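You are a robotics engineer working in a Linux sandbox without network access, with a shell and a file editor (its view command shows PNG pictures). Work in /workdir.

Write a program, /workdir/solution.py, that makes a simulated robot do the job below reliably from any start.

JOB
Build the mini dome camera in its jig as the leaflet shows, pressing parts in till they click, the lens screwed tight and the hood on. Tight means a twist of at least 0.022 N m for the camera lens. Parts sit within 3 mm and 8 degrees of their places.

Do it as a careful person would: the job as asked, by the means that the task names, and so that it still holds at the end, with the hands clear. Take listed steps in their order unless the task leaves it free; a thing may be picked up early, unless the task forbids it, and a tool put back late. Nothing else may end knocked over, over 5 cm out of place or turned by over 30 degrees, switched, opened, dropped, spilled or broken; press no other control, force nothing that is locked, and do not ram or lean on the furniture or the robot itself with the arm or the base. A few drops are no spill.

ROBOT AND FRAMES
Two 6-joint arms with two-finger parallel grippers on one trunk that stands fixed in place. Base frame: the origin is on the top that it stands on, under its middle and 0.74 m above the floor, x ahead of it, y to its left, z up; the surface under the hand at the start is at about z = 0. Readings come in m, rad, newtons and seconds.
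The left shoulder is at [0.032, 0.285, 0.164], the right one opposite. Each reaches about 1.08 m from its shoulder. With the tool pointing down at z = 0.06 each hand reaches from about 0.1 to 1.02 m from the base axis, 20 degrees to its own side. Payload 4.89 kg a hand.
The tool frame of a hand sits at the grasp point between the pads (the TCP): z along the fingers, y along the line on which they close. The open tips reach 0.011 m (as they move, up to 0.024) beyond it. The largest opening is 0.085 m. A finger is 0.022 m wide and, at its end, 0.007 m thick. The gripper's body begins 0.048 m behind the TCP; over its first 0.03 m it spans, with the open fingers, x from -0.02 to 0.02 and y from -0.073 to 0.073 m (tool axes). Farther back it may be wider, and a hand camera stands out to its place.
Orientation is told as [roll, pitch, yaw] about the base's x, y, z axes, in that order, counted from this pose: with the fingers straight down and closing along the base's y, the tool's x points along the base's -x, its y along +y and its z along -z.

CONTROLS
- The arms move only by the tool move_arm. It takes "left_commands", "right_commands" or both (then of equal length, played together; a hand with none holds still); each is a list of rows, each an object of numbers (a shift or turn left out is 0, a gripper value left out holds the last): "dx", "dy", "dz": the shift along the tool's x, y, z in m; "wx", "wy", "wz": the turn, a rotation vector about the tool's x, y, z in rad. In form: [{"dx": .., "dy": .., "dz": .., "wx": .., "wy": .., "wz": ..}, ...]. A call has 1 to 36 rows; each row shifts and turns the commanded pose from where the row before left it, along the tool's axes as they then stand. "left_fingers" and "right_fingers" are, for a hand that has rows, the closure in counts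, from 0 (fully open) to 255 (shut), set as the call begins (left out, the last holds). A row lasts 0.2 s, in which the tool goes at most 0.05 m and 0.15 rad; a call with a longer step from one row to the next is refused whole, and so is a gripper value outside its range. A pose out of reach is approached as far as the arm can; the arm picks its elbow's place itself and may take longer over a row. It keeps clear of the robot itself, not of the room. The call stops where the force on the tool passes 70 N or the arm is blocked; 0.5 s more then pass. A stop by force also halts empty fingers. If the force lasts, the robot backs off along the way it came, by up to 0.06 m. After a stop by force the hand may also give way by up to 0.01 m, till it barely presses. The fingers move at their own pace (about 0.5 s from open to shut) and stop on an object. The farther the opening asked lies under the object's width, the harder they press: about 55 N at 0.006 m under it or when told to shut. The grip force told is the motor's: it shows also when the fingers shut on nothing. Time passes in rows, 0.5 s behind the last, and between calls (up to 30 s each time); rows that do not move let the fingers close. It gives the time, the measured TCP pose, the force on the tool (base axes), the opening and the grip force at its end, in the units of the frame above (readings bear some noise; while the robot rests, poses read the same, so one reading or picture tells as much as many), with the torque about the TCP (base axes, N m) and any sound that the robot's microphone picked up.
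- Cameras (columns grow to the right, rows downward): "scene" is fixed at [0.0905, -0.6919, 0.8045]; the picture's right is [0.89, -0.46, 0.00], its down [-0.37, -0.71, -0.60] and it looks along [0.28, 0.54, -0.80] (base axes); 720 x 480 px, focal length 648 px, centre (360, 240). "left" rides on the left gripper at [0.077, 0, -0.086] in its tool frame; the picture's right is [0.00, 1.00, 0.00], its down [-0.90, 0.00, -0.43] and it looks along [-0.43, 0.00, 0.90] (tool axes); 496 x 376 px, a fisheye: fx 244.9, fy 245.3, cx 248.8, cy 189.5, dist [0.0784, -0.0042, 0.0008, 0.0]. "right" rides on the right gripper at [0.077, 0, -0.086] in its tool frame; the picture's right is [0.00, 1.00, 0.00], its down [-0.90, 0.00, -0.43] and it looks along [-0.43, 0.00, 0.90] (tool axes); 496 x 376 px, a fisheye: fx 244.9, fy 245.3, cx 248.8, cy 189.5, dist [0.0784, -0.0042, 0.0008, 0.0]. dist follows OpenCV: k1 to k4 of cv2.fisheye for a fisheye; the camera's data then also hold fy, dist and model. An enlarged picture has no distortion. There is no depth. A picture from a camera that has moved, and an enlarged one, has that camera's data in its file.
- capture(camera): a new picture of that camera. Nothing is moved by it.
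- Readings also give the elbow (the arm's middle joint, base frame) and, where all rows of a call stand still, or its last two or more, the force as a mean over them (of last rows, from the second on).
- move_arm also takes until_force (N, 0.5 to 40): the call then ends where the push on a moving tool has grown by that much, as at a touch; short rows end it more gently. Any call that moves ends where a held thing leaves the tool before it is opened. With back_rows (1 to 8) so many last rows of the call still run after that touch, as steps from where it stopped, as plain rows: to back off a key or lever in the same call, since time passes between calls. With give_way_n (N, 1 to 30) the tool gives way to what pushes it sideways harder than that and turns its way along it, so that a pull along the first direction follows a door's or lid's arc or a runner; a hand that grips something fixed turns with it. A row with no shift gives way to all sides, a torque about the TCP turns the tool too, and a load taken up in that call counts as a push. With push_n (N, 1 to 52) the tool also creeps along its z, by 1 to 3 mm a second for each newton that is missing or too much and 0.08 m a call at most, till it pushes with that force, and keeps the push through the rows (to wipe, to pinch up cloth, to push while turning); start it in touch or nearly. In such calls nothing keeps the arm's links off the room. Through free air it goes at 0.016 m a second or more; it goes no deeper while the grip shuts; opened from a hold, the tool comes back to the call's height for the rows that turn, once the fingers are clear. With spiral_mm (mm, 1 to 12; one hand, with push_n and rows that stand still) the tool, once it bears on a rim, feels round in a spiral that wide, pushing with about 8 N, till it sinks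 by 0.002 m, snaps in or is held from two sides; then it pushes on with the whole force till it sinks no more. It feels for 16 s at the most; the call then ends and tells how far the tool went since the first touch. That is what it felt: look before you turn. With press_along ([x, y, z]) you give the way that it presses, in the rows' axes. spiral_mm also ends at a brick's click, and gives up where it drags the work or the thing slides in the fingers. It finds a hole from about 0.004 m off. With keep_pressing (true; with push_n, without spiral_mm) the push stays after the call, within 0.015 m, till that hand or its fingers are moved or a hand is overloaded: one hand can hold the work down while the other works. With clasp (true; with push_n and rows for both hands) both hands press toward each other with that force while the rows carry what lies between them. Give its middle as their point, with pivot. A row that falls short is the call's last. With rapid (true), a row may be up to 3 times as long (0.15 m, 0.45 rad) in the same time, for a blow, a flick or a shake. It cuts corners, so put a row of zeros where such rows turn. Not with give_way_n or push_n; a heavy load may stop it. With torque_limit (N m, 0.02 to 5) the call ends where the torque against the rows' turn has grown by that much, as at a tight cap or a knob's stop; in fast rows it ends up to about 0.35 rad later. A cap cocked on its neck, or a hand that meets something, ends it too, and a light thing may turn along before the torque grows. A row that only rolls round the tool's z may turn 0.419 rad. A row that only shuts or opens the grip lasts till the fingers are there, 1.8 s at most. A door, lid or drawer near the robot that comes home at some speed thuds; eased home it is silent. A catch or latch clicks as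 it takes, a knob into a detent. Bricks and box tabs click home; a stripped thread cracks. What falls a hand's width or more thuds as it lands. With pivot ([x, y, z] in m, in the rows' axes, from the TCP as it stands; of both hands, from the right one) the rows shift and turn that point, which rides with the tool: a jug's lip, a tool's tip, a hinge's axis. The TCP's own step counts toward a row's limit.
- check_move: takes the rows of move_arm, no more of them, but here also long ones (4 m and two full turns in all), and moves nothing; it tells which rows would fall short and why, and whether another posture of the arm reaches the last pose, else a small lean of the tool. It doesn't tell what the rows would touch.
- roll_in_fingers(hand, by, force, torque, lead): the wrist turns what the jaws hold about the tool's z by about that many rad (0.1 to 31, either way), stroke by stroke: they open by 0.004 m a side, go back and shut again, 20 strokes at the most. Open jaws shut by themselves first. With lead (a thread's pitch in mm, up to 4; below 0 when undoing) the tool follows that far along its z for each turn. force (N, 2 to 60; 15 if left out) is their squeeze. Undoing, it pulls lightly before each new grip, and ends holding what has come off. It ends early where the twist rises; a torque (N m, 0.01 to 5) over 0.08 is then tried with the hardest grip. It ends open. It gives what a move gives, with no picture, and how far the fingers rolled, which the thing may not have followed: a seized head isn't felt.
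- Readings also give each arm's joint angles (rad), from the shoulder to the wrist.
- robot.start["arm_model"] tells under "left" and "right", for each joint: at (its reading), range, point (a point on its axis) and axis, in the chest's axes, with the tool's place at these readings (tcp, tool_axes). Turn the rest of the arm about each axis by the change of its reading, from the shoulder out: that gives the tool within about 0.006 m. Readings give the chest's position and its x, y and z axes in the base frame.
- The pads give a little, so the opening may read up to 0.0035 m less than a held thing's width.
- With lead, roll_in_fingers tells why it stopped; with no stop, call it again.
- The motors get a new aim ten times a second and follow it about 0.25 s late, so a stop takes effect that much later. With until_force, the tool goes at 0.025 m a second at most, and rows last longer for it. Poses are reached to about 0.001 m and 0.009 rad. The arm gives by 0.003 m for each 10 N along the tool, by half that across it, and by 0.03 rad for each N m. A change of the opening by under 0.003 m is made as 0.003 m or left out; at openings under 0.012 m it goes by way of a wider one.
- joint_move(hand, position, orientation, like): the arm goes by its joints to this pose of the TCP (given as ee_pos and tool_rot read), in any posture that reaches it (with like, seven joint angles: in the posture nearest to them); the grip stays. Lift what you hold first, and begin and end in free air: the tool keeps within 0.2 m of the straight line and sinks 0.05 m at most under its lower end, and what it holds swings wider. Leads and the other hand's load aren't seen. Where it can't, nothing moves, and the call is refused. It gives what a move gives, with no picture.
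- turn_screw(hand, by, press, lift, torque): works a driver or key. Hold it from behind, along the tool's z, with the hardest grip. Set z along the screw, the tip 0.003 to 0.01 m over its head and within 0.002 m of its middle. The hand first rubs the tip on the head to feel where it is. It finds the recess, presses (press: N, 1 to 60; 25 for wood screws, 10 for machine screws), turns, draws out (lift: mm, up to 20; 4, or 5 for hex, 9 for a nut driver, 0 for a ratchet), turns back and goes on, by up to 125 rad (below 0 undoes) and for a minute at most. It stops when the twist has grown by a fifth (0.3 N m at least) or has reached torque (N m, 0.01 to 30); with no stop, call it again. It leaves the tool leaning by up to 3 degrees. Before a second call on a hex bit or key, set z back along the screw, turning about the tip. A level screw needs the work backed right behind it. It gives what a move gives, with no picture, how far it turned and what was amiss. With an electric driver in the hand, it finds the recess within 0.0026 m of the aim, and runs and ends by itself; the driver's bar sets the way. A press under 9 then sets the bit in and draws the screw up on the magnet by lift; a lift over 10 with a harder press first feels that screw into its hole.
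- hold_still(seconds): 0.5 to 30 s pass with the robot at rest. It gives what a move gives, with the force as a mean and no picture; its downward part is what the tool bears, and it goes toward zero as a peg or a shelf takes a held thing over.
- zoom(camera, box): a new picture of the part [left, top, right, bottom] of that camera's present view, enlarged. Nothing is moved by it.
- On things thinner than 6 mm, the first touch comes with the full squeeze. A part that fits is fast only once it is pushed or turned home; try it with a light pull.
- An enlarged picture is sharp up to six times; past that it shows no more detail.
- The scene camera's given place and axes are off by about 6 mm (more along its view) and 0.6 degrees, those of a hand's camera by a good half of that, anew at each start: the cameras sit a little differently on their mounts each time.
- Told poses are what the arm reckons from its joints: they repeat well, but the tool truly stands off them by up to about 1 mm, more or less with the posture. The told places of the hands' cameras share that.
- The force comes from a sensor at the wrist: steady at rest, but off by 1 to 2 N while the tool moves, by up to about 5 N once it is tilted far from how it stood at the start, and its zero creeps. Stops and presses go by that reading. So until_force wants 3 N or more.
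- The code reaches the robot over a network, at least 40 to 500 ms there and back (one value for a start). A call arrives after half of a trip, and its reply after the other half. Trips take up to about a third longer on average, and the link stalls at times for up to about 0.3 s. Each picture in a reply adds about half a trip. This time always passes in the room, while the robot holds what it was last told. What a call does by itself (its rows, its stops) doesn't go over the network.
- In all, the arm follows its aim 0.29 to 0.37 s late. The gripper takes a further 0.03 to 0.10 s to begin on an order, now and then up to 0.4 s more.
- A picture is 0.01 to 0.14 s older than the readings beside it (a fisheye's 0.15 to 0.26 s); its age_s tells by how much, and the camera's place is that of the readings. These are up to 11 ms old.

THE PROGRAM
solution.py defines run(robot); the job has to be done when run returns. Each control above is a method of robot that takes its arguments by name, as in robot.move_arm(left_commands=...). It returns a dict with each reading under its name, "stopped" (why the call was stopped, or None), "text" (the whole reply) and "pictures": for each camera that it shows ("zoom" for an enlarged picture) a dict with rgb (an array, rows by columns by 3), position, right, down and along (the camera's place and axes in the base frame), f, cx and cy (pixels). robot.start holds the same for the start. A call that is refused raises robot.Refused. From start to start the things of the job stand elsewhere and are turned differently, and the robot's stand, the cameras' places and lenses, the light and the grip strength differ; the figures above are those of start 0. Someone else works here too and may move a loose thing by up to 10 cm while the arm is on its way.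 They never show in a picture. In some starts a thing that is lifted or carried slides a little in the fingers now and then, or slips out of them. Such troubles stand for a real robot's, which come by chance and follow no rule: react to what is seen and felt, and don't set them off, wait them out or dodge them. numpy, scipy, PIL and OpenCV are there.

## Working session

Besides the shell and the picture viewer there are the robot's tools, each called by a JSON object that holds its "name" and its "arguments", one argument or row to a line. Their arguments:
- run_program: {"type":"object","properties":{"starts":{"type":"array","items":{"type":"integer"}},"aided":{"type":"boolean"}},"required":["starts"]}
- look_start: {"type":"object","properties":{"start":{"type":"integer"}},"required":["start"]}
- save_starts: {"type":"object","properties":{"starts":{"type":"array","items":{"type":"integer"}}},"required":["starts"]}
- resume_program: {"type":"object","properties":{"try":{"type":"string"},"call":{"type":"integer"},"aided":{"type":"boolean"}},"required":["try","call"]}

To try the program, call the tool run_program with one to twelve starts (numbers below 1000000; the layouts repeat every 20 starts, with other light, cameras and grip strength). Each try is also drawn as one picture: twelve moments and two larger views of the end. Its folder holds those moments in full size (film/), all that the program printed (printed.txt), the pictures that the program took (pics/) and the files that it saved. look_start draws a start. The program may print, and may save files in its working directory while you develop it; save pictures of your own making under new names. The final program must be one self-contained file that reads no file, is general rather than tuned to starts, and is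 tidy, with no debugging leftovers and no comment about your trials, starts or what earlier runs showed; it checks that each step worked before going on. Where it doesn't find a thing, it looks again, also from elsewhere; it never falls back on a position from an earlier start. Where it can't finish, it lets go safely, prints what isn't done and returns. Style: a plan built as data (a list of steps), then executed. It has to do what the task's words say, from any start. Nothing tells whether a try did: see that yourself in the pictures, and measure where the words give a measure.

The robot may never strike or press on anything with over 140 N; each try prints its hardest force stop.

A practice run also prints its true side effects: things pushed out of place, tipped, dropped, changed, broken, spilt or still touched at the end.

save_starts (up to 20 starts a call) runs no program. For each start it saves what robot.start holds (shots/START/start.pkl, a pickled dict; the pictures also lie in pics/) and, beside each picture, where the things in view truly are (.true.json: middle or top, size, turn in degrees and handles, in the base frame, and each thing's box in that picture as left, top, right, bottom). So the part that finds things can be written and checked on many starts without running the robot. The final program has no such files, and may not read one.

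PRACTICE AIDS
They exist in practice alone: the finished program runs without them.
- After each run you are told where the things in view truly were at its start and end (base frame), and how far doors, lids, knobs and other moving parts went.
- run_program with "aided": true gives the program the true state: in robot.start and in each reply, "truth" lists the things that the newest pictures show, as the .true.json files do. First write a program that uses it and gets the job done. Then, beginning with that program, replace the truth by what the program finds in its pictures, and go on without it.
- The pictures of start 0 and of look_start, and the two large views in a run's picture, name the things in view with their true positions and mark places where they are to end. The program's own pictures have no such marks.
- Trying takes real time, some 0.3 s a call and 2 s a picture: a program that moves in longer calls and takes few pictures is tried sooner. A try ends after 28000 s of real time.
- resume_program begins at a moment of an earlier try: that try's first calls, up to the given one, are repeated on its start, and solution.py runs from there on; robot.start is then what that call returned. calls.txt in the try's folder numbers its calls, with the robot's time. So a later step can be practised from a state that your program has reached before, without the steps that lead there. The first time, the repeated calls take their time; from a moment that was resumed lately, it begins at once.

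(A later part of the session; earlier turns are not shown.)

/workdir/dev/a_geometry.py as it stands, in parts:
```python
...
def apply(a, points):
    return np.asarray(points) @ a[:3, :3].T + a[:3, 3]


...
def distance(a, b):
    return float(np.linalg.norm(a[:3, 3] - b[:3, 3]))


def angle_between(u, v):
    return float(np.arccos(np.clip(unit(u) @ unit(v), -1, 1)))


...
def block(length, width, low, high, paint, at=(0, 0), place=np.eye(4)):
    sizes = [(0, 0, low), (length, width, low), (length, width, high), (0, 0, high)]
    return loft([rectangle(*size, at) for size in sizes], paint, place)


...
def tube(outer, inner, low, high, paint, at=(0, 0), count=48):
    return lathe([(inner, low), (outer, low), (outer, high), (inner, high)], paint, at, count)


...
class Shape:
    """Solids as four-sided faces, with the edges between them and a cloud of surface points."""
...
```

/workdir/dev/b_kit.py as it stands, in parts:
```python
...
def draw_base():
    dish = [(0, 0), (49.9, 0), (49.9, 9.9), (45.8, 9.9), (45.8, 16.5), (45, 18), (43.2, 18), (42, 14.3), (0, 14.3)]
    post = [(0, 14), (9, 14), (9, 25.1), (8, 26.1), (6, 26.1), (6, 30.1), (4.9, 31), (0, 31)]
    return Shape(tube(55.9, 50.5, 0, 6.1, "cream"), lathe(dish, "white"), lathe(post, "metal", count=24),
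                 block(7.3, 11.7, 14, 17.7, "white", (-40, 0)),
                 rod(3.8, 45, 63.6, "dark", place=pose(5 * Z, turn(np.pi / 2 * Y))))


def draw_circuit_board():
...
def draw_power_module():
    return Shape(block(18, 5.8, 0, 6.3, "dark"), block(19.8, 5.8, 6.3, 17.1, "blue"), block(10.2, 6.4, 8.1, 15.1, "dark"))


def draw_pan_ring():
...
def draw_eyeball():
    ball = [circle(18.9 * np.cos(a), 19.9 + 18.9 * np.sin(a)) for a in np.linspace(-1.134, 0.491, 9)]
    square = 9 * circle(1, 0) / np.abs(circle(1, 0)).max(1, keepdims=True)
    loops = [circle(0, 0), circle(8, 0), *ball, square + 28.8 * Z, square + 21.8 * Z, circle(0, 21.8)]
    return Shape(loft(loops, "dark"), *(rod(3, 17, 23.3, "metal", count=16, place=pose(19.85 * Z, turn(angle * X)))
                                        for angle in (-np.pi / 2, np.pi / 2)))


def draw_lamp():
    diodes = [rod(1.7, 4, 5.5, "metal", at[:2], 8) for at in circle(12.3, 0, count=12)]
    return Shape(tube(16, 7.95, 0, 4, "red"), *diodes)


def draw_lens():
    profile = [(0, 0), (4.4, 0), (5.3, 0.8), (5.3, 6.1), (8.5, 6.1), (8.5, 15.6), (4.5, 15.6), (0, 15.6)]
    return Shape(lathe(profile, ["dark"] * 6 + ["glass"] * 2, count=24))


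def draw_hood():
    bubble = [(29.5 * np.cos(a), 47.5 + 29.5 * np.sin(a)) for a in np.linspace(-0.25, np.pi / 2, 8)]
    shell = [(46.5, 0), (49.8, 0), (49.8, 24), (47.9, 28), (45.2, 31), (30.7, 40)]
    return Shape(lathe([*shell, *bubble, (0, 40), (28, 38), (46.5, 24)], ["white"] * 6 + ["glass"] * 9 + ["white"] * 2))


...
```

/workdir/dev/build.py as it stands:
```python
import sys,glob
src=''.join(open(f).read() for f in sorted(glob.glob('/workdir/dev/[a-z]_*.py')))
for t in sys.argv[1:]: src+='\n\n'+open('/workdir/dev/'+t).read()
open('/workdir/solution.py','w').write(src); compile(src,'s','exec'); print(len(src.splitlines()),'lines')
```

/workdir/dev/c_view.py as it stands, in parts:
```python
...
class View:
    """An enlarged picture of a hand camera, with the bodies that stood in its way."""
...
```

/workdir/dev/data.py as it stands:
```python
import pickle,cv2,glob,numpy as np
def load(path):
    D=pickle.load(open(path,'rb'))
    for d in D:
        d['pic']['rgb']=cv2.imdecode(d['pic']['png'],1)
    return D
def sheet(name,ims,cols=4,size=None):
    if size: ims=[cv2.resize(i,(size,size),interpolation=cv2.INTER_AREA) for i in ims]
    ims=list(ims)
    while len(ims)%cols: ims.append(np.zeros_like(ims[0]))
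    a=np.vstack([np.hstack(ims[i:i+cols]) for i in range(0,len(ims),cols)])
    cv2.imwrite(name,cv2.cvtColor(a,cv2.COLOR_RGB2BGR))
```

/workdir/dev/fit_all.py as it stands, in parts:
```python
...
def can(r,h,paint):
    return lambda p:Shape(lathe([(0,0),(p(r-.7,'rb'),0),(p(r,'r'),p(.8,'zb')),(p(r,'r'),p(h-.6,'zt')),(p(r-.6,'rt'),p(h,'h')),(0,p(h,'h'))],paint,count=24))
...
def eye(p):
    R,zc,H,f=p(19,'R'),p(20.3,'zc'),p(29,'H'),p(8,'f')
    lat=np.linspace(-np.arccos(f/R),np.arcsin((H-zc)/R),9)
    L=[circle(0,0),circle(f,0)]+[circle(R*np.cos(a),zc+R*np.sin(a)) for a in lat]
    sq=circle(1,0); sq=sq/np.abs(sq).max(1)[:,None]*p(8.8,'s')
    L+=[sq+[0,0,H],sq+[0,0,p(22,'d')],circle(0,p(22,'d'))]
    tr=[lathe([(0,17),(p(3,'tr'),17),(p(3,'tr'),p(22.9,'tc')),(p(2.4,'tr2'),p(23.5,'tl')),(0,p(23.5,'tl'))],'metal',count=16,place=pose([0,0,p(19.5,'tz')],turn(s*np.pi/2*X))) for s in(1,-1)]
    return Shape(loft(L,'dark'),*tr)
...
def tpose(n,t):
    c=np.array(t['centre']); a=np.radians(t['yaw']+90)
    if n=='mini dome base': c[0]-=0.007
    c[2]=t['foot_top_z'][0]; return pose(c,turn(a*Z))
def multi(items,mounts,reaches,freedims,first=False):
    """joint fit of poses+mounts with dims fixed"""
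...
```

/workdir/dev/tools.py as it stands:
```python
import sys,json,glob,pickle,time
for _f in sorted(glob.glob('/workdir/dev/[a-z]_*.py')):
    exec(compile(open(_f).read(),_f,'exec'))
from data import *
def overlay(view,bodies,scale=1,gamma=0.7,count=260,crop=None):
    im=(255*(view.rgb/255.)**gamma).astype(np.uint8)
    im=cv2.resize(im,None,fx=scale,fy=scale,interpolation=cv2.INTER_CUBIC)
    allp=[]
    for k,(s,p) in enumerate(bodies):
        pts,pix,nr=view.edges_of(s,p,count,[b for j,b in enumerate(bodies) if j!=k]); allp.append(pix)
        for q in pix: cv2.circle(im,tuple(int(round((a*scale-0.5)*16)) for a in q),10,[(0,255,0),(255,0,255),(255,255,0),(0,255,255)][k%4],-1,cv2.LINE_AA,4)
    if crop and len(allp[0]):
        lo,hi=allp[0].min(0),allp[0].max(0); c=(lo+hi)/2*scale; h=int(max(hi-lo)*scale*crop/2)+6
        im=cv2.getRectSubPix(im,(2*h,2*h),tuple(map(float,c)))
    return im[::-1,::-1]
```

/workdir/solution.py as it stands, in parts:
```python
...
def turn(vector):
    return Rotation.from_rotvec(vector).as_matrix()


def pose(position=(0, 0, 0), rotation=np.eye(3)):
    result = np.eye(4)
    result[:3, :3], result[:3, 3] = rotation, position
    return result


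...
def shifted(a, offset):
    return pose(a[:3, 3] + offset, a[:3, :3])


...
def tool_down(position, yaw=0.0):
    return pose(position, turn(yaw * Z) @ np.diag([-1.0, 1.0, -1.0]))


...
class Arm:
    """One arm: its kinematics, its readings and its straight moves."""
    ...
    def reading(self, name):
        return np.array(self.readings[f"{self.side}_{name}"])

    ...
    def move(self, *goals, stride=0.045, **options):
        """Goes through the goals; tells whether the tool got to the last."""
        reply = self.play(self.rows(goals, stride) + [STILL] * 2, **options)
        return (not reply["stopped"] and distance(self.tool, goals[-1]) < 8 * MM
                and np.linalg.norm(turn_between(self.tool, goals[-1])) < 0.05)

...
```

{"name": "run_program", "arguments": {
  "starts": [100,103,106,108,110,111,112,116,117,118],
  "aided": true
}}

```text
start 100: the program ran to its end; ended at 138 s after 87 calls; force stops 0; side effects: none; picture: runs/008_start100/film.png
truly, at the start (base frame, m): sealing ring middle [0.37, 0.165, 0.018], turned -90.0 degrees; infrared lamp ring middle [0.35, -0.3, 0.021], turned -90.0 degrees; dome liner middle [0.207, -0.402, 0.022], turned -11.0 degrees; round circuit board middle [0.37, 0.03, 0.025], turned -70.0 degrees; power module middle [0.286, 0.027, 0.011], turned -129.0 degrees; speaker middle [0.446, 0.152, 0.015], turned -68.0 degrees; microphone middle [0.232, 0.214, 0.012], turned 84.0 degrees; pan ring middle [0.276, -0.233, 0.024], turned 28.0 degrees; camera eyeball middle [0.331, -0.401, 0.022], turned -95.0 degrees; image sensor middle [0.407, -0.239, 0.017], turned 89.0 degrees; camera lens middle [0.439, -0.205, 0.016], turned 151.0 degrees; mini dome hood middle [0.39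, -0.12, 0.047], turned -90.0 degrees; dome leaflet middle [0.574, -0.107, 0.133], turned -89.0 degrees; dome kit board middle [0.305, -0.12, 0.011], turned -90.0 degrees; mini dome base middle [0.252, -0.12, 0.024], turned -90.0 degrees
truly, at the end (base frame, m): sealing ring middle [0.37, 0.165, 0.018], turned -90.0 degrees; infrared lamp ring middle [0.35, -0.3, 0.021], turned -90.0 degrees; dome liner middle [0.207, -0.402, 0.022], turned -11.0 degrees; round circuit board middle [0.37, 0.03, 0.025], turned -70.0 degrees; power module middle [0.286, 0.027, 0.011], turned -129.0 degrees; speaker middle [0.446, 0.152, 0.015], turned -68.0 degrees; microphone middle [0.232, 0.214, 0.012], turned 84.0 degrees; pan ring middle [0.276, -0.233, 0.024], turned 28.0 degrees; camera eyeball middle [0.331, -0.401, 0.022], turned -95.0 degrees; image sensor middle [0.407, -0.239, 0.017], turned 89.0 degrees; camera lens middle [0.439, -0.205, 0.016], turned 151.0 degrees; mini dome hood middle [0.39, -0.12, 0.047], turned -90.0 degrees; teal t-shirt middle [0.321, 0.564, 0.046], its own corners (two of the hem, then the upper outer ends) [[0.364, 0.662, 0.002], [0.345, 0.63, 0.001], [0.281, 0.66, 0.031], [0.296, 0.66, 0.004]], the middle of its top edge [0.3, 0.505, 0.079], 12% lying open
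fail left [ 0.207 -0.402  0.125] [ 0.24  -0.161  0.125] clock: 47.2
left_ee_pos: [0.2397, -0.161, 0.1247]
left_tool_rot: [0.002, -0.003, 0.784]
left_contact_force: [-0.3, 0.1, 0.2]
left_ft_torque: [0.0, -0.05, 0.02]

fail left [ 0.207 -0.402  0.125] [ 0.24  -0.161  0.125] clock: 48.1
left_ee_pos: [0.2398, -0.1607, 0.125]
left_tool_rot: [0.0, -0.002, 0.785]
left_contact_force: [-0.1, 0.1, 0.1]
left_ft_torque: [-0.02, -0.02, 0.01]

40 137.9

start 103: the program ran to its end; ended at 146 s after 89 calls; force stops 0; side effects: none; picture: runs/008_start103/film.png
truly, at the start (base frame, m): sealing ring middle [0.37, 0.163, 0.028], turned -90.0 degrees; infrared lamp ring middle [0.35, -0.3, 0.021], turned -90.0 degrees; dome liner middle [0.293, -0.424, 0.022], turned 116.0 degrees; round circuit board middle [0.388, 0.081, 0.023], turned -157.0 degrees; power module middle [0.253, -0.023, 0.011], turned 106.0 degrees; speaker middle [0.25, 0.105, 0.015], turned -121.0 degrees; microphone middle [0.262, 0.011, 0.012], turned 73.0 degrees; pan ring middle [0.275, -0.246, 0.024], turned -116.0 degrees; camera eyeball middle [0.402, -0.417, 0.022], turned -31.0 degrees; image sensor middle [0.444, -0.197, 0.017], turned -67.0 degrees; camera lens middle [0.402, -0.249, 0.016], turned 37.0 degrees; mini dome hood middle [0.39, -0.12, 0.047], turned -90.0 degrees; dome leaflet middle [0.57, -0.12, 0.133], turned -90.0 degrees; dome kit board middle [0.305, -0.12, 0.011], turned -90.0 degrees; mini dome base middle [0.252, -0.12, 0.024], turned -90.0 degrees
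truly, at the end (base frame, m): sealing ring middle [0.37, 0.163, 0.028], turned -90.0 degrees; infrared lamp ring middle [0.35, -0.3, 0.021], turned -90.0 degrees; dome liner middle [0.293, -0.424, 0.022], turned 116.0 degrees; round circuit board middle [0.388, 0.081, 0.023], turned -157.0 degrees; power module middle [0.253, -0.023, 0.011], turned 106.0 degrees; speaker middle [0.25, 0.105, 0.015], turned -121.0 degrees; microphone middle [0.262, 0.011, 0.012], turned 73.0 degrees; pan ring middle [0.275, -0.246, 0.024], turned -116.0 degrees; camera eyeball middle [0.402, -0.417, 0.022], turned -31.0 degrees; image sensor middle [0.444, -0.197, 0.017], turned -67.0 degrees; camera lens middle [0.402, -0.249, 0.016], turned 37.0 degrees; mini dome hood middle [0.39, -0.12, 0.047], turned -90.0 degrees; teal t-shirt middle [0.321, 0.564, 0.046], its own corners (two of the hem, then the upper outer ends) [[0.364, 0.662, 0.002], [0.345, 0.63, 0.001], [0.281, 0.66, 0.031], [0.296, 0.66, 0.004]], the middle of its top edge [0.3, 0.505, 0.079], 12% lying open
42 145.7

start 106: the program ran to its end; ended at 144 s after 89 calls; force stops 0; side effects: none; picture: runs/008_start106/film.png
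truly, at the start (base frame, m): sealing ring middle [0.42, 0.112, 0.028], turned -90.0 degrees; infrared lamp ring middle [0.4, -0.35, 0.021], turned -90.0 degrees; dome liner middle [0.412, -0.507, 0.022], turned -91.0 degrees; round circuit board middle [0.401, 0.039, 0.025], turned -49.0 degrees; power module middle [0.278, 0.131, 0.011], turned 32.0 degrees; speaker middle [0.273, 0.051, 0.015], turned 64.0 degrees; microphone middle [0.384, 0.202, 0.004], turned 103.0 degrees; pan ring middle [0.305, -0.295, 0.024], turned -75.0 degrees; camera eyeball middle [0.346, -0.406, 0.022], turned -78.0 degrees; image sensor middle [0.456, -0.245, 0.017], turned -172.0 degrees; camera lens middle [0.491, -0.307, 0.016], turned -136.0 degrees; mini dome hood middle [0.456, -0.118, 0.047], turned 93.0 degrees; dome leaflet middle [0.62, -0.17, 0.133], turned -90.0 degrees; dome kit board middle [0.355, -0.17, 0.011], turned -90.0 degrees; mini dome base middle [0.302, -0.17, 0.024], turned -90.0 degrees; teal t-shirt middle [0.371, 0.514, 0.046], its own corners (two of the hem, then the upper outer ends) [[0.414, 0.612, 0.002], [0.395, 0.58, 0.001], [0.331, 0.61, 0.031], [0.346, 0.61, 0.004]], the middle of its top edge [0.35, 0.455, 0.079], 12% lying open
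truly, at the end (base frame, m): sealing ring middle [0.42, 0.112, 0.028], turned -90.0 degrees; infrared lamp ring middle [0.4, -0.35, 0.021], turned -90.0 degrees; dome liner middle [0.412, -0.507, 0.022], turned -91.0 degrees; round circuit board middle [0.401, 0.039, 0.025], turned -49.0 degrees; power module middle [0.278, 0.131, 0.011], turned 32.0 degrees; speaker middle [0.273, 0.051, 0.015], turned 64.0 degrees; microphone middle [0.384, 0.202, 0.004], turned 103.0 degrees; pan ring middle [0.305, -0.295, 0.024], turned -75.0 degrees; camera eyeball middle [0.346, -0.406, 0.022], turned -78.0 degrees; image sensor middle [0.456, -0.245, 0.017], turned -172.0 degrees; camera lens middle [0.491, -0.307, 0.016], turned -136.0 degrees; mini dome hood middle [0.456, -0.118, 0.047], turned 93.0 degrees; teal t-shirt middle [0.371, 0.514, 0.046], its own corners (two of the hem, then the upper outer ends) [[0.414, 0.612, 0.002], [0.395, 0.58, 0.001], [0.331, 0.61, 0.031], [0.346, 0.61, 0.004]], the middle of its top edge [0.35, 0.455, 0.079], 12% lying open
42 144.0

start 108: the program ran to its end; ended at 168 s after 89 calls; force stops 0; side effects: none; picture: runs/008_start108/film.png
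truly, at the start (base frame, m): sealing ring middle [0.42, 0.262, 0.028], turned -90.0 degrees; infrared lamp ring middle [0.4, -0.2, 0.021], turned -90.0 degrees; dome liner middle [0.416, -0.343, 0.022], turned 88.0 degrees; round circuit board middle [0.415, 0.19, 0.023], turned 111.0 degrees; power module middle [0.284, 0.125, 0.011], turned 39.0 degrees; speaker middle [0.331, 0.057, 0.015], turned 9.0 degrees; microphone middle [0.272, 0.31, 0.012], turned 122.0 degrees; pan ring middle [0.502, -0.321, 0.024], turned 135.0 degrees; camera eyeball middle [0.26, -0.29, 0.022], turned 33.0 degrees; image sensor middle [0.451, -0.199, 0.017], turned -72.0 degrees; camera lens middle [0.386, -0.107, 0.016], turned 63.0 degrees; mini dome hood middle [0.423, 0.033, 0.047], turned 3.0 degrees; dome leaflet middle [0.628, -0.016, 0.133], turned -91.0 degrees; dome kit board middle [0.355, -0.02, 0.011], turned -90.0 degrees; mini dome base middle [0.302, -0.02, 0.024], turned -90.0 degrees; teal t-shirt middle [0.371, 0.664, 0.046], its own corners (two of the hem, then the upper outer ends) [[0.414, 0.762, 0.002], [0.395, 0.73, 0.001], [0.331, 0.76, 0.031], [0.346, 0.76, 0.004]], the middle of its top edge [0.35, 0.605, 0.079], 12% lying open
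truly, at the end (base frame, m): sealing ring middle [0.42, 0.262, 0.028], turned -90.0 degrees; infrared lamp ring middle [0.4, -0.2, 0.021], turned -90.0 degrees; dome liner middle [0.416, -0.343, 0.022], turned 88.0 degrees; round circuit board middle [0.415, 0.19, 0.023], turned 111.0 degrees; power module middle [0.284, 0.125, 0.011], turned 39.0 degrees; speaker middle [0.331, 0.057, 0.015], turned 9.0 degrees; microphone middle [0.272, 0.31, 0.012], turned 122.0 degrees; pan ring middle [0.502, -0.321, 0.024], turned 135.0 degrees; camera eyeball middle [0.26, -0.29, 0.022], turned 33.0 degrees; image sensor middle [0.451, -0.199, 0.017], turned -72.0 degrees; camera lens middle [0.386, -0.107, 0.016], turned 63.0 degrees; mini dome hood middle [0.423, 0.033, 0.047], turned 3.0 degrees; teal t-shirt middle [0.371, 0.664, 0.046], its own corners (two of the hem, then the upper outer ends) [[0.414, 0.762, 0.002], [0.395, 0.73, 0.001], [0.331, 0.76, 0.031], [0.346, 0.76, 0.004]], the middle of its top edge [0.35, 0.605, 0.079], 12% lying open
42 167.4

start 110: the program ran to its end; ended at 152 s after 87 calls; force stops 0; side effects: none; picture: runs/008_start110/film.png
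truly, at the start (base frame, m): sealing ring middle [0.37, 0.165, 0.018], turned -90.0 degrees; infrared lamp ring middle [0.35, -0.3, 0.021], turned -90.0 degrees; dome liner middle [0.217, -0.36, 0.022], turned 164.0 degrees; round circuit board middle [0.37, 0.03, 0.025], turned -70.0 degrees; power module middle [0.3, 0.147, 0.011], turned -128.0 degrees; speaker middle [0.235, 0.087, 0.015], turned -15.0 degrees; microphone middle [0.389, 0.247, 0.004], turned 86.0 degrees; pan ring middle [0.213, -0.012, 0.024], turned 57.0 degrees; camera eyeball middle [0.303, -0.464, 0.022], turned -162.0 degrees; image sensor middle [0.446, -0.273, 0.017], turned -82.0 degrees; camera lens middle [0.395, -0.228, 0.016], turned -166.0 degrees; mini dome hood middle [0.39, -0.12, 0.047], turned -90.0 degrees; dome leaflet middle [0.574, -0.073, 0.133], turned -90.0 degrees; dome kit board middle [0.305, -0.12, 0.011], turned -90.0 degrees; mini dome base middle [0.252, -0.12, 0.024], turned -90.0 degrees
truly, at the end (base frame, m): sealing ring middle [0.37, 0.165, 0.018], turned -90.0 degrees; infrared lamp ring middle [0.35, -0.3, 0.021], turned -90.0 degrees; dome liner middle [0.217, -0.36, 0.022], turned 164.0 degrees; round circuit board middle [0.37, 0.03, 0.025], turned -70.0 degrees; power module middle [0.3, 0.147, 0.011], turned -128.0 degrees; speaker middle [0.235, 0.087, 0.015], turned -15.0 degrees; microphone middle [0.389, 0.247, 0.004], turned 86.0 degrees; pan ring middle [0.213, -0.012, 0.024], turned 57.0 degrees; camera eyeball middle [0.303, -0.464, 0.022], turned -162.0 degrees; image sensor middle [0.446, -0.273, 0.017], turned -82.0 degrees; camera lens middle [0.395, -0.228, 0.016], turned -166.0 degrees; mini dome hood middle [0.39, -0.12,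 0.047], turned -90.0 degrees; teal t-shirt middle [0.321, 0.564, 0.046], its own corners (two of the hem, then the upper outer ends) [[0.364, 0.662, 0.002], [0.345, 0.63, 0.001], [0.281, 0.66, 0.031], [0.296, 0.66, 0.004]], the middle of its top edge [0.3, 0.505, 0.079], 12% lying open
fail left [ 0.217 -0.36   0.125] [ 0.24  -0.161  0.125] clock: 52.1
left_ee_pos: [0.2395, -0.1607, 0.1246]
left_tool_rot: [-0.007, 0.0, 0.747]
left_contact_force: [0.6, 0.9, -0.3]
left_ft_torque: [-0.12, 0.09, 0.01]

fail left [ 0.217 -0.36   0.125] [ 0.24  -0.161  0.125] clock: 53.2
left_ee_pos: [0.2396, -0.1606, 0.1246]
left_tool_rot: [-0.007, 0.0, 0.747]
left_contact_force: [0.5, 0.6, -0.3]
left_ft_torque: [-0.07, 0.07, 0.01]

40 151.3

start 111: the program ran to its end; ended at 134 s after 87 calls; force stops 0; side effects: none; picture: runs/008_start111/film.png
truly, at the start (base frame, m): sealing ring middle [0.37, 0.165, 0.018], turned -90.0 degrees; infrared lamp ring middle [0.35, -0.3, 0.021], turned -90.0 degrees; dome liner middle [0.267, -0.242, 0.022], turned -7.0 degrees; round circuit board middle [0.418, -0.012, 0.015], turned 90.0 degrees; power module middle [0.446, 0.13, 0.011], turned -139.0 degrees; speaker middle [0.306, -0.021, 0.015], turned -117.0 degrees; microphone middle [0.453, 0.183, 0.012], turned 103.0 degrees; pan ring middle [0.343, -0.49, 0.022], turned 174.0 degrees; camera eyeball middle [0.223, -0.325, 0.022], turned 139.0 degrees; image sensor middle [0.365, -0.232, 0.017], turned -78.0 degrees; camera lens middle [0.447, -0.22, 0.016], turned 49.0 degrees; mini dome hood middle [0.39, -0.12, 0.047], turned -90.0 degrees; dome leaflet middle [0.575, -0.131, 0.133], turned -91.0 degrees; dome kit board middle [0.305, -0.12, 0.011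], turned -90.0 degrees; mini dome base middle [0.252, -0.12, 0.024], turned -90.0 degrees
truly, at the end (base frame, m): sealing ring middle [0.37, 0.165, 0.018], turned -90.0 degrees; infrared lamp ring middle [0.35, -0.3, 0.021], turned -90.0 degrees; dome liner middle [0.267, -0.242, 0.022], turned -7.0 degrees; round circuit board middle [0.418, -0.012, 0.015], turned 90.0 degrees; power module middle [0.446, 0.13, 0.011], turned -139.0 degrees; speaker middle [0.306, -0.021, 0.015], turned -117.0 degrees; microphone middle [0.453, 0.183, 0.012], turned 103.0 degrees; pan ring middle [0.343, -0.49, 0.022], turned 174.0 degrees; camera eyeball middle [0.223, -0.325, 0.022], turned 139.0 degrees; image sensor middle [0.365, -0.232, 0.017], turned -78.0 degrees; camera lens middle [0.447, -0.22, 0.016], turned 49.0 degrees; mini dome hood middle [0.39, -0.12, 0.047], turned -90.0 degrees; teal t-shirt middle [0.321, 0.564, 0.046], its own corners (two of the hem, then the upper outer ends) [[0.364, 0.662, 0.002], [0.345, 0.63, 0.001], [0.281, 0.66, 0.031], [0.296, 0.66, 0.004]], the middle of its top edge [0.3, 0.505, 0.079], 12% lying open
fail left [ 0.223 -0.325  0.125] [ 0.24  -0.161  0.125] clock: 45.6
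left_ee_pos: [0.24, -0.1611, 0.1248]
left_tool_rot: [0.0, 0.001, 0.71]
left_contact_force: [0.1, 0.6, -0.8]
left_ft_torque: [-0.07, 0.03, 0.0]
left_
fail left [ 0.223 -0.325  0.125] [ 0.24  -0.161  0.125] clock: 46.5
left_ee_pos: [0.2401, -0.1609, 0.1249]
left_tool_rot: [0.0, 0.001, 0.712]
left_contact_force: [-0.1, 0.7, -0.5]
left_ft_torque: [-0.08, 0.0, 0.01]
l
40 133.5

start 112: the program ran to its end; ended at 126 s after 85 calls; force stops 0; side effects: none; picture: runs/008_start112/film.png
truly, at the start (base frame, m): sealing ring middle [0.37, 0.115, 0.018], turned -90.0 degrees; infrared lamp ring middle [0.35, -0.35, 0.021], turned -90.0 degrees; dome liner middle [0.325, -0.48, 0.022], turned -81.0 degrees; round circuit board middle [0.37, -0.02, 0.025], turned -70.0 degrees; power module middle [0.252, -0.322, 0.011], turned 98.0 degrees; speaker middle [0.242, -0.002, 0.015], turned -135.0 degrees; microphone middle [0.278, -0.24, 0.012], turned -150.0 degrees; pan ring middle [0.242, -0.491, 0.024], turned -16.0 degrees; camera eyeball middle [0.399, -0.556, 0.015], turned 139.0 degrees; image sensor middle [0.425, -0.372, 0.017], turned 64.0 degrees; camera lens middle [0.432, -0.305, 0.016], turned -63.0 degrees; mini dome hood middle [0.39, -0.17, 0.047], turned -90.0 degrees; dome leaflet middle [0.575, -0.122, 0.133], turned -89.0 degrees; dome kit board middle [0.305, -0.17, 0.011], turned -90.0 degrees; mini dome base middle [0.252, -0.17, 0.024], turned -90.0 degrees
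truly, at the end (base frame, m): sealing ring middle [0.37, 0.115, 0.018], turned -90.0 degrees; infrared lamp ring middle [0.35, -0.35, 0.021], turned -90.0 degrees; dome liner middle [0.325, -0.48, 0.022], turned -81.0 degrees; round circuit board middle [0.37, -0.02, 0.025], turned -70.0 degrees; power module middle [0.252, -0.322, 0.011], turned 98.0 degrees; speaker middle [0.242, -0.002, 0.015], turned -135.0 degrees; microphone middle [0.278, -0.24, 0.012], turned -150.0 degrees; pan ring middle [0.242, -0.491, 0.024], turned -16.0 degrees; camera eyeball middle [0.399, -0.556, 0.015], turned 139.0 degrees; image sensor middle [0.425, -0.372, 0.017], turned 64.0 degrees; camera lens middle [0.432, -0.305, 0.016], turned -63.0 degrees; mini dome hood middle [0.39, -0.17, 0.047], turned -90.0 degrees; teal t-shirt middle [0.321, 0.514, 0.046], its own corners (two of the hem, then the upper outer ends) [[0.364, 0.612, 0.002], [0.345, 0.58, 0.001], [0.281, 0.611, 0.031], [0.295, 0.61, 0.004]], the middle of its top edge [0.299, 0.455, 0.079], 12% lying open
fail left [ 0.245 -0.17   0.125] [ 0.244 -0.169  0.124] clock: 43.7
left_ee_pos: [0.2444, -0.1694, 0.1245]
left_tool_rot: [0.004, -0.004, 0.423]
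left_contact_force: [0.4, 0.0, 0.0]
left_ft_torque: [0.01, 0.05, 0.01]

fail left [ 0.242 -0.491  0.125] [ 0.244 -0.169  0.125] clock: 44.7
left_ee_pos: [0.2444, -0.1694, 0.1246]
left_tool_rot: [0.004, -0.004, 0.423]
left_contact_force: [0.3, -0.3, 0.0]
left_ft_torque: [0.06, 0.03, 0.01]
fail left [ 0.242 -0.491  0.125] [ 0.244 -0.169  0.125] clock: 45.6
left_ee_pos: [0.2444, -0.1694, 0.1246]
left_tool_rot: [0.004, -0.004, 0.423]
left_contact_force: [0.3, 0.0, 0.1]
left_ft_torque: [0.02, 0.04, 0.01]

fail left [ 0.252 -0.322  0.125] [ 0.244 -0.169  0.125] clock: 46.5
left_ee_pos: [0.2444, -0.1694, 0.1246]
left_tool_rot: [0.004, -0.004, 0.423]
left_contact_force: [0.5, 0.2, 0.1]
left_ft_torque: [-0.01, 0.05, 0.01]
fail left [ 0.252 -0.322  0.125] [ 0.244 -0.169  0.125] clock: 47.3
left_ee_pos: [0.2444, -0.1694, 0.1246]
left_tool_rot: [0.004, -0.004, 0.423]
left_contact_force: [0.4, 0.3, 0.1]
left_ft_torque: [-0.03, 0.03, 0.01]
38 126.3

start 116: the program ran to its end; ended at 148 s after 89 calls; force stops 0; side effects: none; picture: runs/008_start116/film.png
truly, at the start (base frame, m): sealing ring middle [0.42, 0.312, 0.028], turned -91.0 degrees; infrared lamp ring middle [0.4, -0.15, 0.021], turned -90.0 degrees; dome liner middle [0.305, -0.095, 0.022], turned -42.0 degrees; round circuit board middle [0.429, 0.233, 0.023], turned 50.0 degrees; power module middle [0.373, 0.397, 0.008], turned 90.0 degrees; speaker middle [0.311, 0.352, 0.015], turned -70.0 degrees; microphone middle [0.309, 0.296, 0.012], turned 159.0 degrees; pan ring middle [0.36, -0.336, 0.022], turned 175.0 degrees; camera eyeball middle [0.526, -0.261, 0.015], turned -68.0 degrees; image sensor middle [0.476, -0.065, 0.017], turned 101.0 degrees; camera lens middle [0.483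, -0.097, 0.016], turned -179.0 degrees; mini dome hood middle [0.44, 0.03, 0.047], turned -90.0 degrees; dome leaflet middle [0.62, 0.03, 0.133], turned -90.0 degrees; teal t-shirt middle [0.371, 0.714, 0.046], its own corners (two of the hem, then the upper outer ends) [[0.414, 0.812, 0.002], [0.395, 0.78, 0.001], [0.331, 0.81, 0.031], [0.346, 0.81, 0.004]], the middle of its top edge [0.35, 0.655, 0.079], 12% lying open; dome kit board middle [0.355, 0.03, 0.011], turned -90.0 degrees; mini dome base middle [0.302, 0.03, 0.024], turned -90.0 degrees
truly, at the end (base frame, m): sealing ring middle [0.42, 0.312, 0.028], turned -91.0 degrees; infrared lamp ring middle [0.4, -0.15, 0.021], turned -90.0 degrees; dome liner middle [0.305, -0.095, 0.022], turned -42.0 degrees; round circuit board middle [0.429, 0.233, 0.023], turned 50.0 degrees; power module middle [0.373, 0.397, 0.008], turned 90.0 degrees; speaker middle [0.311, 0.352, 0.015], turned -70.0 degrees; microphone middle [0.309, 0.296, 0.012], turned 159.0 degrees; pan ring middle [0.36, -0.336, 0.022], turned 175.0 degrees; camera eyeball middle [0.526, -0.261, 0.015], turned -68.0 degrees; image sensor middle [0.476, -0.065, 0.017], turned 101.0 degrees; camera lens middle [0.483, -0.097, 0.016], turned -179.0 degrees; mini dome hood middle [0.433, 0.083, 0.047], turned -87.0 degrees; teal t-shirt middle [0.371, 0.714, 0.046], its own corners (two of the hem, then the upper outer ends) [[0.414, 0.812, 0.002], [0.395, 0.78, 0.001], [0.331, 0.81, 0.031], [0.346, 0.81, 0.004]], the middle of its top edge [0.35, 0.655, 0.079], 12% lying open
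42 148.2

start 117: the program ran to its end; ended at 144 s after 87 calls; force stops 0; side effects: none; picture: runs/008_start117/film.png
truly, at the start (base frame, m): sealing ring middle [0.42, 0.215, 0.018], turned -90.0 degrees; infrared lamp ring middle [0.4, -0.25, 0.021], turned -90.0 degrees; dome liner middle [0.401, -0.423, 0.022], turned 125.0 degrees; round circuit board middle [0.42, 0.08, 0.025], turned -70.0 degrees; power module middle [0.323, -0.241, 0.011], turned 9.0 degrees; speaker middle [0.327, 0.017, 0.015], turned -170.0 degrees; microphone middle [0.325, 0.221, 0.012], turned 12.0 degrees; pan ring middle [0.229, -0.337, 0.024], turned 119.0 degrees; camera eyeball middle [0.351, -0.324, 0.022], turned 54.0 degrees; image sensor middle [0.456, -0.193, 0.017], turned 165.0 degrees; camera lens middle [0.491, -0.261, 0.016], turned 2.0 degrees; mini dome hood middle [0.44, -0.07, 0.047], turned -90.0 degrees; dome leaflet middle [0.62, -0.07, 0.133], turned -90.0 degrees; teal t-shirt middle [0.371, 0.614, 0.046], its own corners (two of the hem, then the upper outer ends) [[0.414, 0.712, 0.002], [0.395, 0.68, 0.001], [0.331, 0.71, 0.031], [0.346, 0.71, 0.004]], the middle of its top edge [0.35, 0.555, 0.079], 12% lying open; dome kit board middle [0.355, -0.07, 0.011], turned -90.0 degrees; mini dome base middle [0.302, -0.07, 0.024], turned -90.0 degrees
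truly, at the end (base frame, m): sealing ring middle [0.42, 0.215, 0.018], turned -90.0 degrees; infrared lamp ring middle [0.4, -0.25, 0.021], turned -90.0 degrees; dome liner middle [0.401, -0.423, 0.022], turned 125.0 degrees; round circuit board middle [0.42, 0.08, 0.025], turned -70.0 degrees; power module middle [0.323, -0.241, 0.011], turned 9.0 degrees; speaker middle [0.327, 0.017, 0.015], turned -170.0 degrees; microphone middle [0.325, 0.221, 0.012], turned 101.0 degrees; pan ring middle [0.229, -0.337, 0.024], turned 119.0 degrees; camera eyeball middle [0.351, -0.324, 0.022], turned 54.0 degrees; image sensor middle [0.456, -0.193, 0.017], turned 165.0 degrees; camera lens middle [0.491, -0.261, 0.016], turned 2.0 degrees; mini dome hood middle [0.431, -0.018, 0.047], turned -91.0 degrees; teal t-shirt middle [0.371, 0.614, 0.046], its own corners (two of the hem, then the upper outer ends) [[0.414, 0.712, 0.002], [0.395, 0.68, 0.001], [0.331, 0.71, 0.031], [0.346, 0.71, 0.004]], the middle of its top edge [0.35, 0.555, 0.079], 12% lying open
fail left [ 0.229 -0.337  0.125] [ 0.265 -0.19   0.125] clock: 49.2
left_ee_pos: [0.2649, -0.1903, 0.1246]
left_tool_rot: [-0.002, 0.002, 0.42]
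left_contact_force: [-0.2, 0.3, -0.2]
left_ft_torque: [-0.05, -0.02, 0.0
fail left [ 0.229 -0.337  0.125] [ 0.265 -0.191  0.125] clock: 50.2
left_ee_pos: [0.2646, -0.1912, 0.1248]
left_tool_rot: [-0.003, 0.004, 0.422]
left_contact_force: [0.5, 0.1, 0.1]
left_ft_torque: [-0.02, 0.07, 0.01]
40 144.3

start 118: the program ran to its end; ended at 151 s after 87 calls; force stops 0; side effects: none; picture: runs/008_start118/film.png
truly, at the start (base frame, m): sealing ring middle [0.37, 0.165, 0.018], turned -90.0 degrees; infrared lamp ring middle [0.35, -0.3, 0.021], turned -90.0 degrees; dome liner middle [0.326, -0.411, 0.022], turned -47.0 degrees; round circuit board middle [0.341, 0.08, 0.021], turned 143.0 degrees; power module middle [0.218, 0.053, 0.011], turned -76.0 degrees; speaker middle [0.249, 0.025, 0.015], turned 28.0 degrees; microphone middle [0.287, 0.194, 0.012], turned 108.0 degrees; pan ring middle [0.211, -0.404, 0.024], turned 112.0 degrees; camera eyeball middle [0.291, -0.267, 0.022], turned 141.0 degrees; image sensor middle [0.451, -0.205, 0.017], turned 175.0 degrees; camera lens middle [0.333, -0.052, 0.016], turned 110.0 degrees; mini dome hood middle [0.396, -0.128, 0.047], turned 88.0 degrees; dome leaflet middle [0.577, -0.088, 0.133], turned -90.0 degrees; dome kit board middle [0.305, -0.12, 0.011], turned -90.0 degrees; mini dome base middle [0.252, -0.12, 0.024], turned -90.0 degrees
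truly, at the end (base frame, m): sealing ring middle [0.37, 0.165, 0.018], turned -90.0 degrees; infrared lamp ring middle [0.35, -0.3, 0.021], turned -90.0 degrees; dome liner middle [0.326, -0.411, 0.022], turned -47.0 degrees; round circuit board middle [0.341, 0.08, 0.021], turned 143.0 degrees; power module middle [0.218, 0.053, 0.011], turned -76.0 degrees; speaker middle [0.249, 0.025, 0.015], turned 28.0 degrees; microphone middle [0.287, 0.194, 0.012], turned 108.0 degrees; pan ring middle [0.211, -0.404, 0.024], turned 112.0 degrees; camera eyeball middle [0.291, -0.267, 0.022], turned 141.0 degrees; image sensor middle [0.451, -0.205, 0.017], turned 175.0 degrees; camera lens middle [0.333, -0.052, 0.016], turned 110.0 degrees; mini dome hood middle [0.396, -0.128, 0.047], turned 88.0 degrees; teal t-shirt middle [0.321, 0.564, 0.046], its own corners (two of the hem, then the upper outer ends) [[0.364, 0.662, 0.002], [0.345, 0.63, 0.001], [0.281, 0.66, 0.031], [0.296, 0.66, 0.004]], the middle of its top edge [0.3, 0.505, 0.079], 12% lying open
fail left [ 0.211 -0.404  0.125] [ 0.24  -0.161  0.125] clock: 51.7
left_ee_pos: [0.2404, -0.1613, 0.1253]
left_tool_rot: [0.005, -0.002, 0.789]
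left_contact_force: [-0.2, -0.1, -0.3]
left_ft_torque: [0.01, 0.0, 0.0]
fail left [ 0.211 -0.404  0.125] [ 0.24  -0.161  0.125] clock: 52.8
left_ee_pos: [0.2405, -0.1612, 0.1254]
left_tool_rot: [0.003, 0.0, 0.791]
left_contact_force: [-0.1, 0.1, -0.4]
left_ft_torque: [0.0, 0.0, 0.0]
left
40 150.9
```

```bash
cd /workdir/dev
cat > tail_reach.py <<'E'
import pickle,re
def run(robot):
    rd=dict(robot.start); arms={s:Arm(robot,rd,s) for s in('left','right')}; D=[]; rng=np.random.default_rng(0)
    L,R=arms['left'],arms['right']
    def check(a,goals,tag):
        rows=a.rows(goals)[:36]
        t=robot.check_move(**{a.side+'_commands':rows})['text']
        D.append(dict(tag=tag,side=a.side,start=a.tool,rows=rows,text=t,goal=goals[-1],joints={s:arms[s].reading('joint angles') for s in arms}))
    L.move(tool_down([0.55,0.5,0.4])); R.move(tool_down([0.42,-0.40,0.22]))
    for i in range(150):
        r=rng.uniform(0.13,0.25); b=rng.uniform(-0.6,0.9); p=np.array([0.06+r*np.cos(b),-0.42+r*np.sin(b),rng.choice([0.03,0.1])])
        t=rng.uniform(0,0.5)*(i%3>0); d=b+rng.uniform(-1,1)
        g=pose(p,turn(t*np.array([-np.sin(d),np.cos(d),0]))@tool_down(p,rng.uniform(-2.6,2.2))[:3,:3])
        check(R,[shifted(g,[0.12,0,0.1]),g],'own')
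    L.move(tool_down([0.40,0.0,0.22]))
    for park in([0.55,-0.5,0.4],[0.6,-0.35,0.5],[0.35,-0.75,0.4]):
        R.move(tool_down(park))
        for i in range(45):
            p=np.array([rng.uniform(0.2,0.4),rng.uniform(-0.42,-0.1),rng.choice([0.05,0.125])])
            g=tool_down(p,rng.uniform(-3.3,1.3))
            check(L,[shifted(g,[0.1,0.05,0.1]),g],'cross%s'%park)
    pickle.dump((D,{k:v for k,v in robot.start.items()}),open('reach.pkl','wb'))
E
python3 build.py tail_reach.py
```

```text
559 lines
```

{"name": "run_program", "arguments": {
  "starts": [0]
}}

```text
start 0: the program ran to its end; ended at 108 s after 291 calls; force stops 0; side effects: none; picture: runs/009_start0/film.png
truly, at the start (base frame, m): sealing ring middle [0.37, 0.165, 0.018], turned -90.0 degrees; infrared lamp ring middle [0.35, -0.3, 0.021], turned -90.0 degrees; dome liner middle [0.207, -0.402, 0.022], turned -11.0 degrees; round circuit board middle [0.37, 0.03, 0.025], turned -70.0 degrees; power module middle [0.286, 0.027, 0.011], turned -129.0 degrees; speaker middle [0.446, 0.152, 0.015], turned -68.0 degrees; microphone middle [0.232, 0.214, 0.012], turned 84.0 degrees; pan ring middle [0.276, -0.233, 0.024], turned 28.0 degrees; camera eyeball middle [0.331, -0.401, 0.022], turned -95.0 degrees; image sensor middle [0.407, -0.239, 0.017], turned 89.0 degrees; camera lens middle [0.439, -0.205, 0.016], turned 151.0 degrees; mini dome hood middle [0.39, -0.12, 0.047], turned -90.0 degrees; dome leaflet middle [0.574, -0.107, 0.133], turned -89.0 degrees; dome kit board middle [0.305, -0.12, 0.011], turned -90.0 degrees; mini dome base middle [0.252, -0.12, 0.024], turned -90.0 degrees
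truly, at the end (base frame, m): sealing ring middle [0.37, 0.165, 0.018], turned -90.0 degrees; infrared lamp ring middle [0.35, -0.3, 0.021], turned -90.0 degrees; dome liner middle [0.207, -0.402, 0.022], turned -11.0 degrees; round circuit board middle [0.37, 0.03, 0.025], turned -70.0 degrees; power module middle [0.286, 0.027, 0.011], turned -129.0 degrees; speaker middle [0.446, 0.152, 0.015], turned -68.0 degrees; microphone middle [0.232, 0.214, 0.012], turned 84.0 degrees; pan ring middle [0.276, -0.233, 0.024], turned 28.0 degrees; camera eyeball middle [0.331, -0.401, 0.022], turned -95.0 degrees; image sensor middle [0.407, -0.239, 0.017], turned 89.0 degrees; camera lens middle [0.439, -0.205, 0.016], turned 151.0 degrees; mini dome hood middle [0.39, -0.12, 0.047], turned -90.0 degrees; dome leaflet middle [0.574, -0.107, 0.133], turned -89.0 degrees; dome kit board middle [0.305, -0.12, 0.011], turned -90.0 degrees; mini dome base middle [0.252, -0.12, 0.024], turned -90.0 degrees
```

```bash
cd /workdir/dev; export OMP_NUM_THREADS=1 OPENBLAS_NUM_THREADS=1; cat > /tmp/r.py <<'E'
from tools import *
import re,collections
D,st=pickle.load(open('../runs/009_start0/reach.pkl','rb'))
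C=collections.Counter(re.sub(r'[-\d.]+','#',d['text'])[:230] for d in D)
for k,v in C.most_common(5): print(v,k)
print([d['text'] for d in D if 'short' in d['text']][0][:900])
arms={s:Arm(None,st,s) for s in('left','right')}
out=[]
for d in D:
    P=[d['start']]
    for r in d['rows']: P.append(P[-1]@pose([r.get(k,0) for k in('dx','dy','dz')],turn([r.get(k,0) for k in('wx','wy','wz')])))
    m=re.search(r'row (\d+)',d['text']) if 'short' in d['text'] else None
    d['P']=P; d['k']=int(m.group(1)) if m else None
for tag in sorted({d['tag'] for d in D}):
    print(tag)
    rows=[]
    for d in D:
        if d['tag']!=tag: continue
        g=d['P'][d['k'] or -1]; b=arms['right'].points[0]
        w=apply(g,-0.24*Z)-b; yaw=np.arctan2(-g[1,0],-g[0,0])
        rows.append((round(np.hypot(*w[:2]),3),d['k'] is None,g[:3,3].round(2).tolist(),round(yaw,1),round(angle_between(g[:3,2],-Z),2)))
    rows.sort()
    print(' ok  ',[r[0] for r in rows if r[1]][:25]); print(' fail',[(r[0],r[3]) for r in rows if not r[1]][::-1][:22])
E
cp /tmp/r.py r.py; python3 r.py | sed 's/np.float64//g'
```

```text
178 every row is in reach
43 right hand would fall short: row # (row #: the arm would meet the robot's body; short by # m and # rad; no clear posture reaches the last pose from here; it does with the tool turned by [#, #, #] rad about the base axes)
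28 right hand would fall short: row #, # (row #: the arm would meet the robot's body; short by # m and # rad; no clear posture reaches the last pose from here; it does with the tool turned by [#, #, #] rad about the base axes)
10 left hand would fall short: row # (row #: the arm would meet the other arm; short by # m and # rad; no clear posture reaches the last pose from here; it does with the tool turned by [#, #, #] rad about the base axes)
5 right hand would fall short: row #, #, # (row #: the arm would meet the robot's body; short by # m and # rad; no clear posture reaches the last pose from here; it does with the tool turned by [#, #, #] rad about the base axes)
right hand would fall short: row 17 (row 17: the arm would meet the robot's body; short by 0.031 m and 0.0 rad; no clear posture reaches the last pose from here; it does with the tool turned by [-0.262, -0.052, 0.0] rad about the base axes)
cross[0.35, -0.75, 0.4]
 ok   [(0.243), (0.278), (0.279), (0.286), (0.288), (0.288), (0.303), (0.317), (0.321), (0.322), (0.326), (0.334), (0.336), (0.336), (0.342), (0.354), (0.356), (0.357), (0.359), (0.36), (0.371), (0.372), (0.375), (0.384), (0.399)]
 fail [((0.433), (-2.3)), ((0.29), (-0.4)), ((0.29), (-0.1)), ((0.276), (1.2)), ((0.274), (-1.3)), ((0.273), (-1.5)), ((0.273), (0.3)), ((0.273), (1.2)), ((0.265), (0.3)), ((0.264), (-0.1)), ((0.263), (-3.0)), ((0.261), (-0.8)), ((0.255), (3.0)), ((0.252), (-2.2)), ((0.244), (-2.7)), ((0.243), (-1.8)), ((0.238), (-1.6))]
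cross[0.55, -0.5, 0.4]
 ok   [(0.208), (0.232), (0.242), (0.248), (0.256), (0.257), (0.263), (0.266), (0.271), (0.271), (0.274), (0.275), (0.284), (0.294), (0.295), (0.295), (0.299), (0.299), (0.302), (0.303), (0.316), (0.316), (0.331), (0.331), (0.332)]
 fail [((0.28), (0.2)), ((0.273), (-1.0)), ((0.256), (-2.4)), ((0.187), (0.9)), ((0.186), (0.3))]
cross[0.6, -0.35, 0.5]
 ok   [(0.186), (0.186), (0.19), (0.194), (0.196), (0.206), (0.206), (0.215), (0.223), (0.223), (0.229), (0.231), (0.235), (0.254), (0.256), (0.257), (0.258), (0.29), (0.301), (0.305), (0.305), (0.305), (0.305), (0.309), (0.319)]
 fail [((0.231), (-2.9)), ((0.191), (-0.6)), ((0.166), (0.4)), ((0.163), (0.7))]
own
 ok   [(0.211), (0.215), (0.22), (0.226), (0.226), (0.23), (0.23), (0.231), (0.233), (0.233), (0.235), (0.235), (0.237), (0.237), (0.238), (0.241), (0.242), (0.246), (0.246), (0.247), (0.248), (0.249), (0.249), (0.251), (0.251)]
 fail [((0.256), (1.5)), ((0.252), (0.7)), ((0.247), (-1.0)), ((0.244), (0.6)), ((0.243), (1.6)), ((0.242), (-2.4)), ((0.242), (0.4)), ((0.24), (1.1)), ((0.239), (2.1)), ((0.238), (-0.7)), ((0.235), (-1.1)), ((0.234), (0.3)), ((0.233), (1.4)), ((0.233), (1.5)), ((0.232), (2.1)), ((0.229), (-1.3)), ((0.229), (-1.8)), ((0.227), (0.4)), ((0.227), (0.9)), ((0.225), (-0.8)), ((0.224), (1.9)), ((0.224), (-1.0))]
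```

```bash
cd /workdir/dev; export OMP_NUM_THREADS=1 OPENBLAS_NUM_THREADS=1; cat > /tmp/c.py <<'E'
import sys; sys.path.insert(0,'/workdir/dev')
from tools import *
from fit_all import shift2d,multi
class Fix:
    def __init__(s,sh): s.sh=sh
    def shape(s): return s.sh
SH={'mini dome base':draw_base(),'round circuit board':draw_circuit_board(),'sealing ring':Shape(tube(49.85,46.4,0,2.9,'orange')),'mini dome hood':draw_hood(),'power module':draw_power_module(),'microphone':Shape(can(3.9,14,'gold')),'speaker':Shape(can(5.9,13.2,'dark')),'pan ring':draw_pan_ring(),'camera eyeball':draw_eyeball(),'image sensor':Shape(block(17,17,0,5.5,'dark'),tube(7.5,5.85,5.5,16.9,'dark',count=24)),'camera lens':draw_lens(),'infrared lamp ring':draw_lamp(),'dome liner':Shape(tube(26.8,24.8,0,26.8,'dark'))}
from fit_all import tpose
out={}
for s in (100,103,106,108,110,111,112,116,117,118):
    D=load(f'/workdir/runs/008_start{s}/data.pkl'); T=D[-1]['truth']; mounts={'left':np.eye(4),'right':np.eye(4)}; G={}
    for d in D:
        n='mini dome base' if d['tag']=='calib' else d['tag']
        if n in SH and n not in('power module','microphone','mini dome hood','sealing ring') and d['truth'][n].get('tilt',0)<3 and distance(d['tool'],pose(d['truth'][n]['centre']))<0.35 and np.hypot(*(d['tool'][:2,3]-d['truth'][n]['centre'][:2]))<0.02:
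            G.setdefault((n,d['hand']),dict(par=Fix(SH[n]),place=tpose(n,d['truth'][n]),views=[],n=n))['views'].append((View(d['pic'],np.eye(4)),d['hand']))
    print(s); multi(list(G.values()),mounts,[6,6,6,5,4,3],False,True)
    b=[G['mini dome base',h]['place'] for h in mounts]; t=tpose('mini dome base',T['mini dome base'])
    print('   base err',[((x[:3,3]-t[:3,3])*1000).round(2).tolist() for x in b])
    out[s]=mounts
pickle.dump(out,open('/workdir/dev/mounts008.pkl','wb'))
E
time python3 /tmp/c.py; python3 - <<'E'
import sys; sys.path.insert(0,'/workdir/dev')
from data import *
ims=[]
for s in (100,103,106,108,110,111,112,116,117,118):
    D=load(f'/workdir/runs/008_start{s}/data.pkl'); S=[d for d in D if d['tag']=='survey']
    ims+=[S[k]['pic']['rgb'][::-1,::-1] for k in (3,7)]
sheet('/workdir/pics/a.png',ims,5,330)
E
```

```text
100
left [-1.6   2.75  3.4 ] [0.0049 0.001  0.001 ]
right [ 4.99 -0.1   0.62] [ 0.004  -0.0007 -0.0021]
   base err [[0.13, -0.21, -0.01], [0.24, -0.19, 0.04]]
103
left [ 1.44 -0.51 -3.55] [0.0011 0.0079 0.0036]
right [ 1.08 -3.94 -2.35] [-0.0019  0.0004  0.    ]
   base err [[0.19, -0.07, -0.24], [0.88, -0.29, 0.18]]
106
left [-1.5  -1.28 -6.56] [ 0.0003 -0.0089 -0.0037]
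right [-1.76  0.09 -2.02] [ 0.0012 -0.0036 -0.0009]
   base err [[-0.17, -0.03, -0.08], [0.37, 0.33, 0.22]]
108
left [-0.18  1.54  0.74] [0.0011 0.     0.0001]
right [0.6  1.58 3.96] [-0.0013 -0.0015 -0.0013]
   base err [[-0.25, -0.15, -0.07], [-0.01, -0.0, -0.07]]
110
left [-3.9   0.17 -3.87] [0.0003 0.0023 0.0023]
right [-0.48  0.75 -0.82] [ 0.0016 -0.0023 -0.0008]
   base err [[-0.09, 0.01, -0.1], [-0.47, -0.24, 0.15]]
111
left [ 1.08 -0.43 -2.48] [0.0058 0.0062 0.0024]
right [-0.43 -0.53 -0.23] [ 0.0011 -0.0003  0.0002]
   base err [[-0.54, -0.25, -0.16], [-0.5, -0.33, 0.02]]
112
left [ 0.68 -0.65 -2.98] [0.006  0.0048 0.0021]
right [-0.49 -1.6   3.41] [-0.0041 -0.0037 -0.0026]
   base err [[0.39, 1.14, -0.06], [0.06, 0.48, 0.08]]
116
left [-2.89  1.49  4.98] [ 0.0077 -0.0056 -0.0016]
right [-0.44 -1.52  4.33] [0.     0.0017 0.0009]
   base err [[0.47, -0.12, -0.41], [0.25, 0.17, -0.03]]
117
left [-0.75  0.31  5.95] [ 0.0073 -0.0081 -0.0036]
right [3.5  2.01 5.29] [ 0.0012  0.0015 -0.0005]
   base err [[-0.25, -0.26, 0.0], [-0.19, 0.05, -0.05]]
118
left [ 0.23 -2.48 -0.66] [ 0.0038 -0.0041 -0.002 ]
right [ 5.26  2.4  -0.21] [ 0.0007  0.0017 -0.0008]
   base err [[-0.06, 0.79, 0.25], [-0.37, -0.4, -0.31]]
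real	0m20.311s
user	0m19.516s
sys	0m0.272s
```

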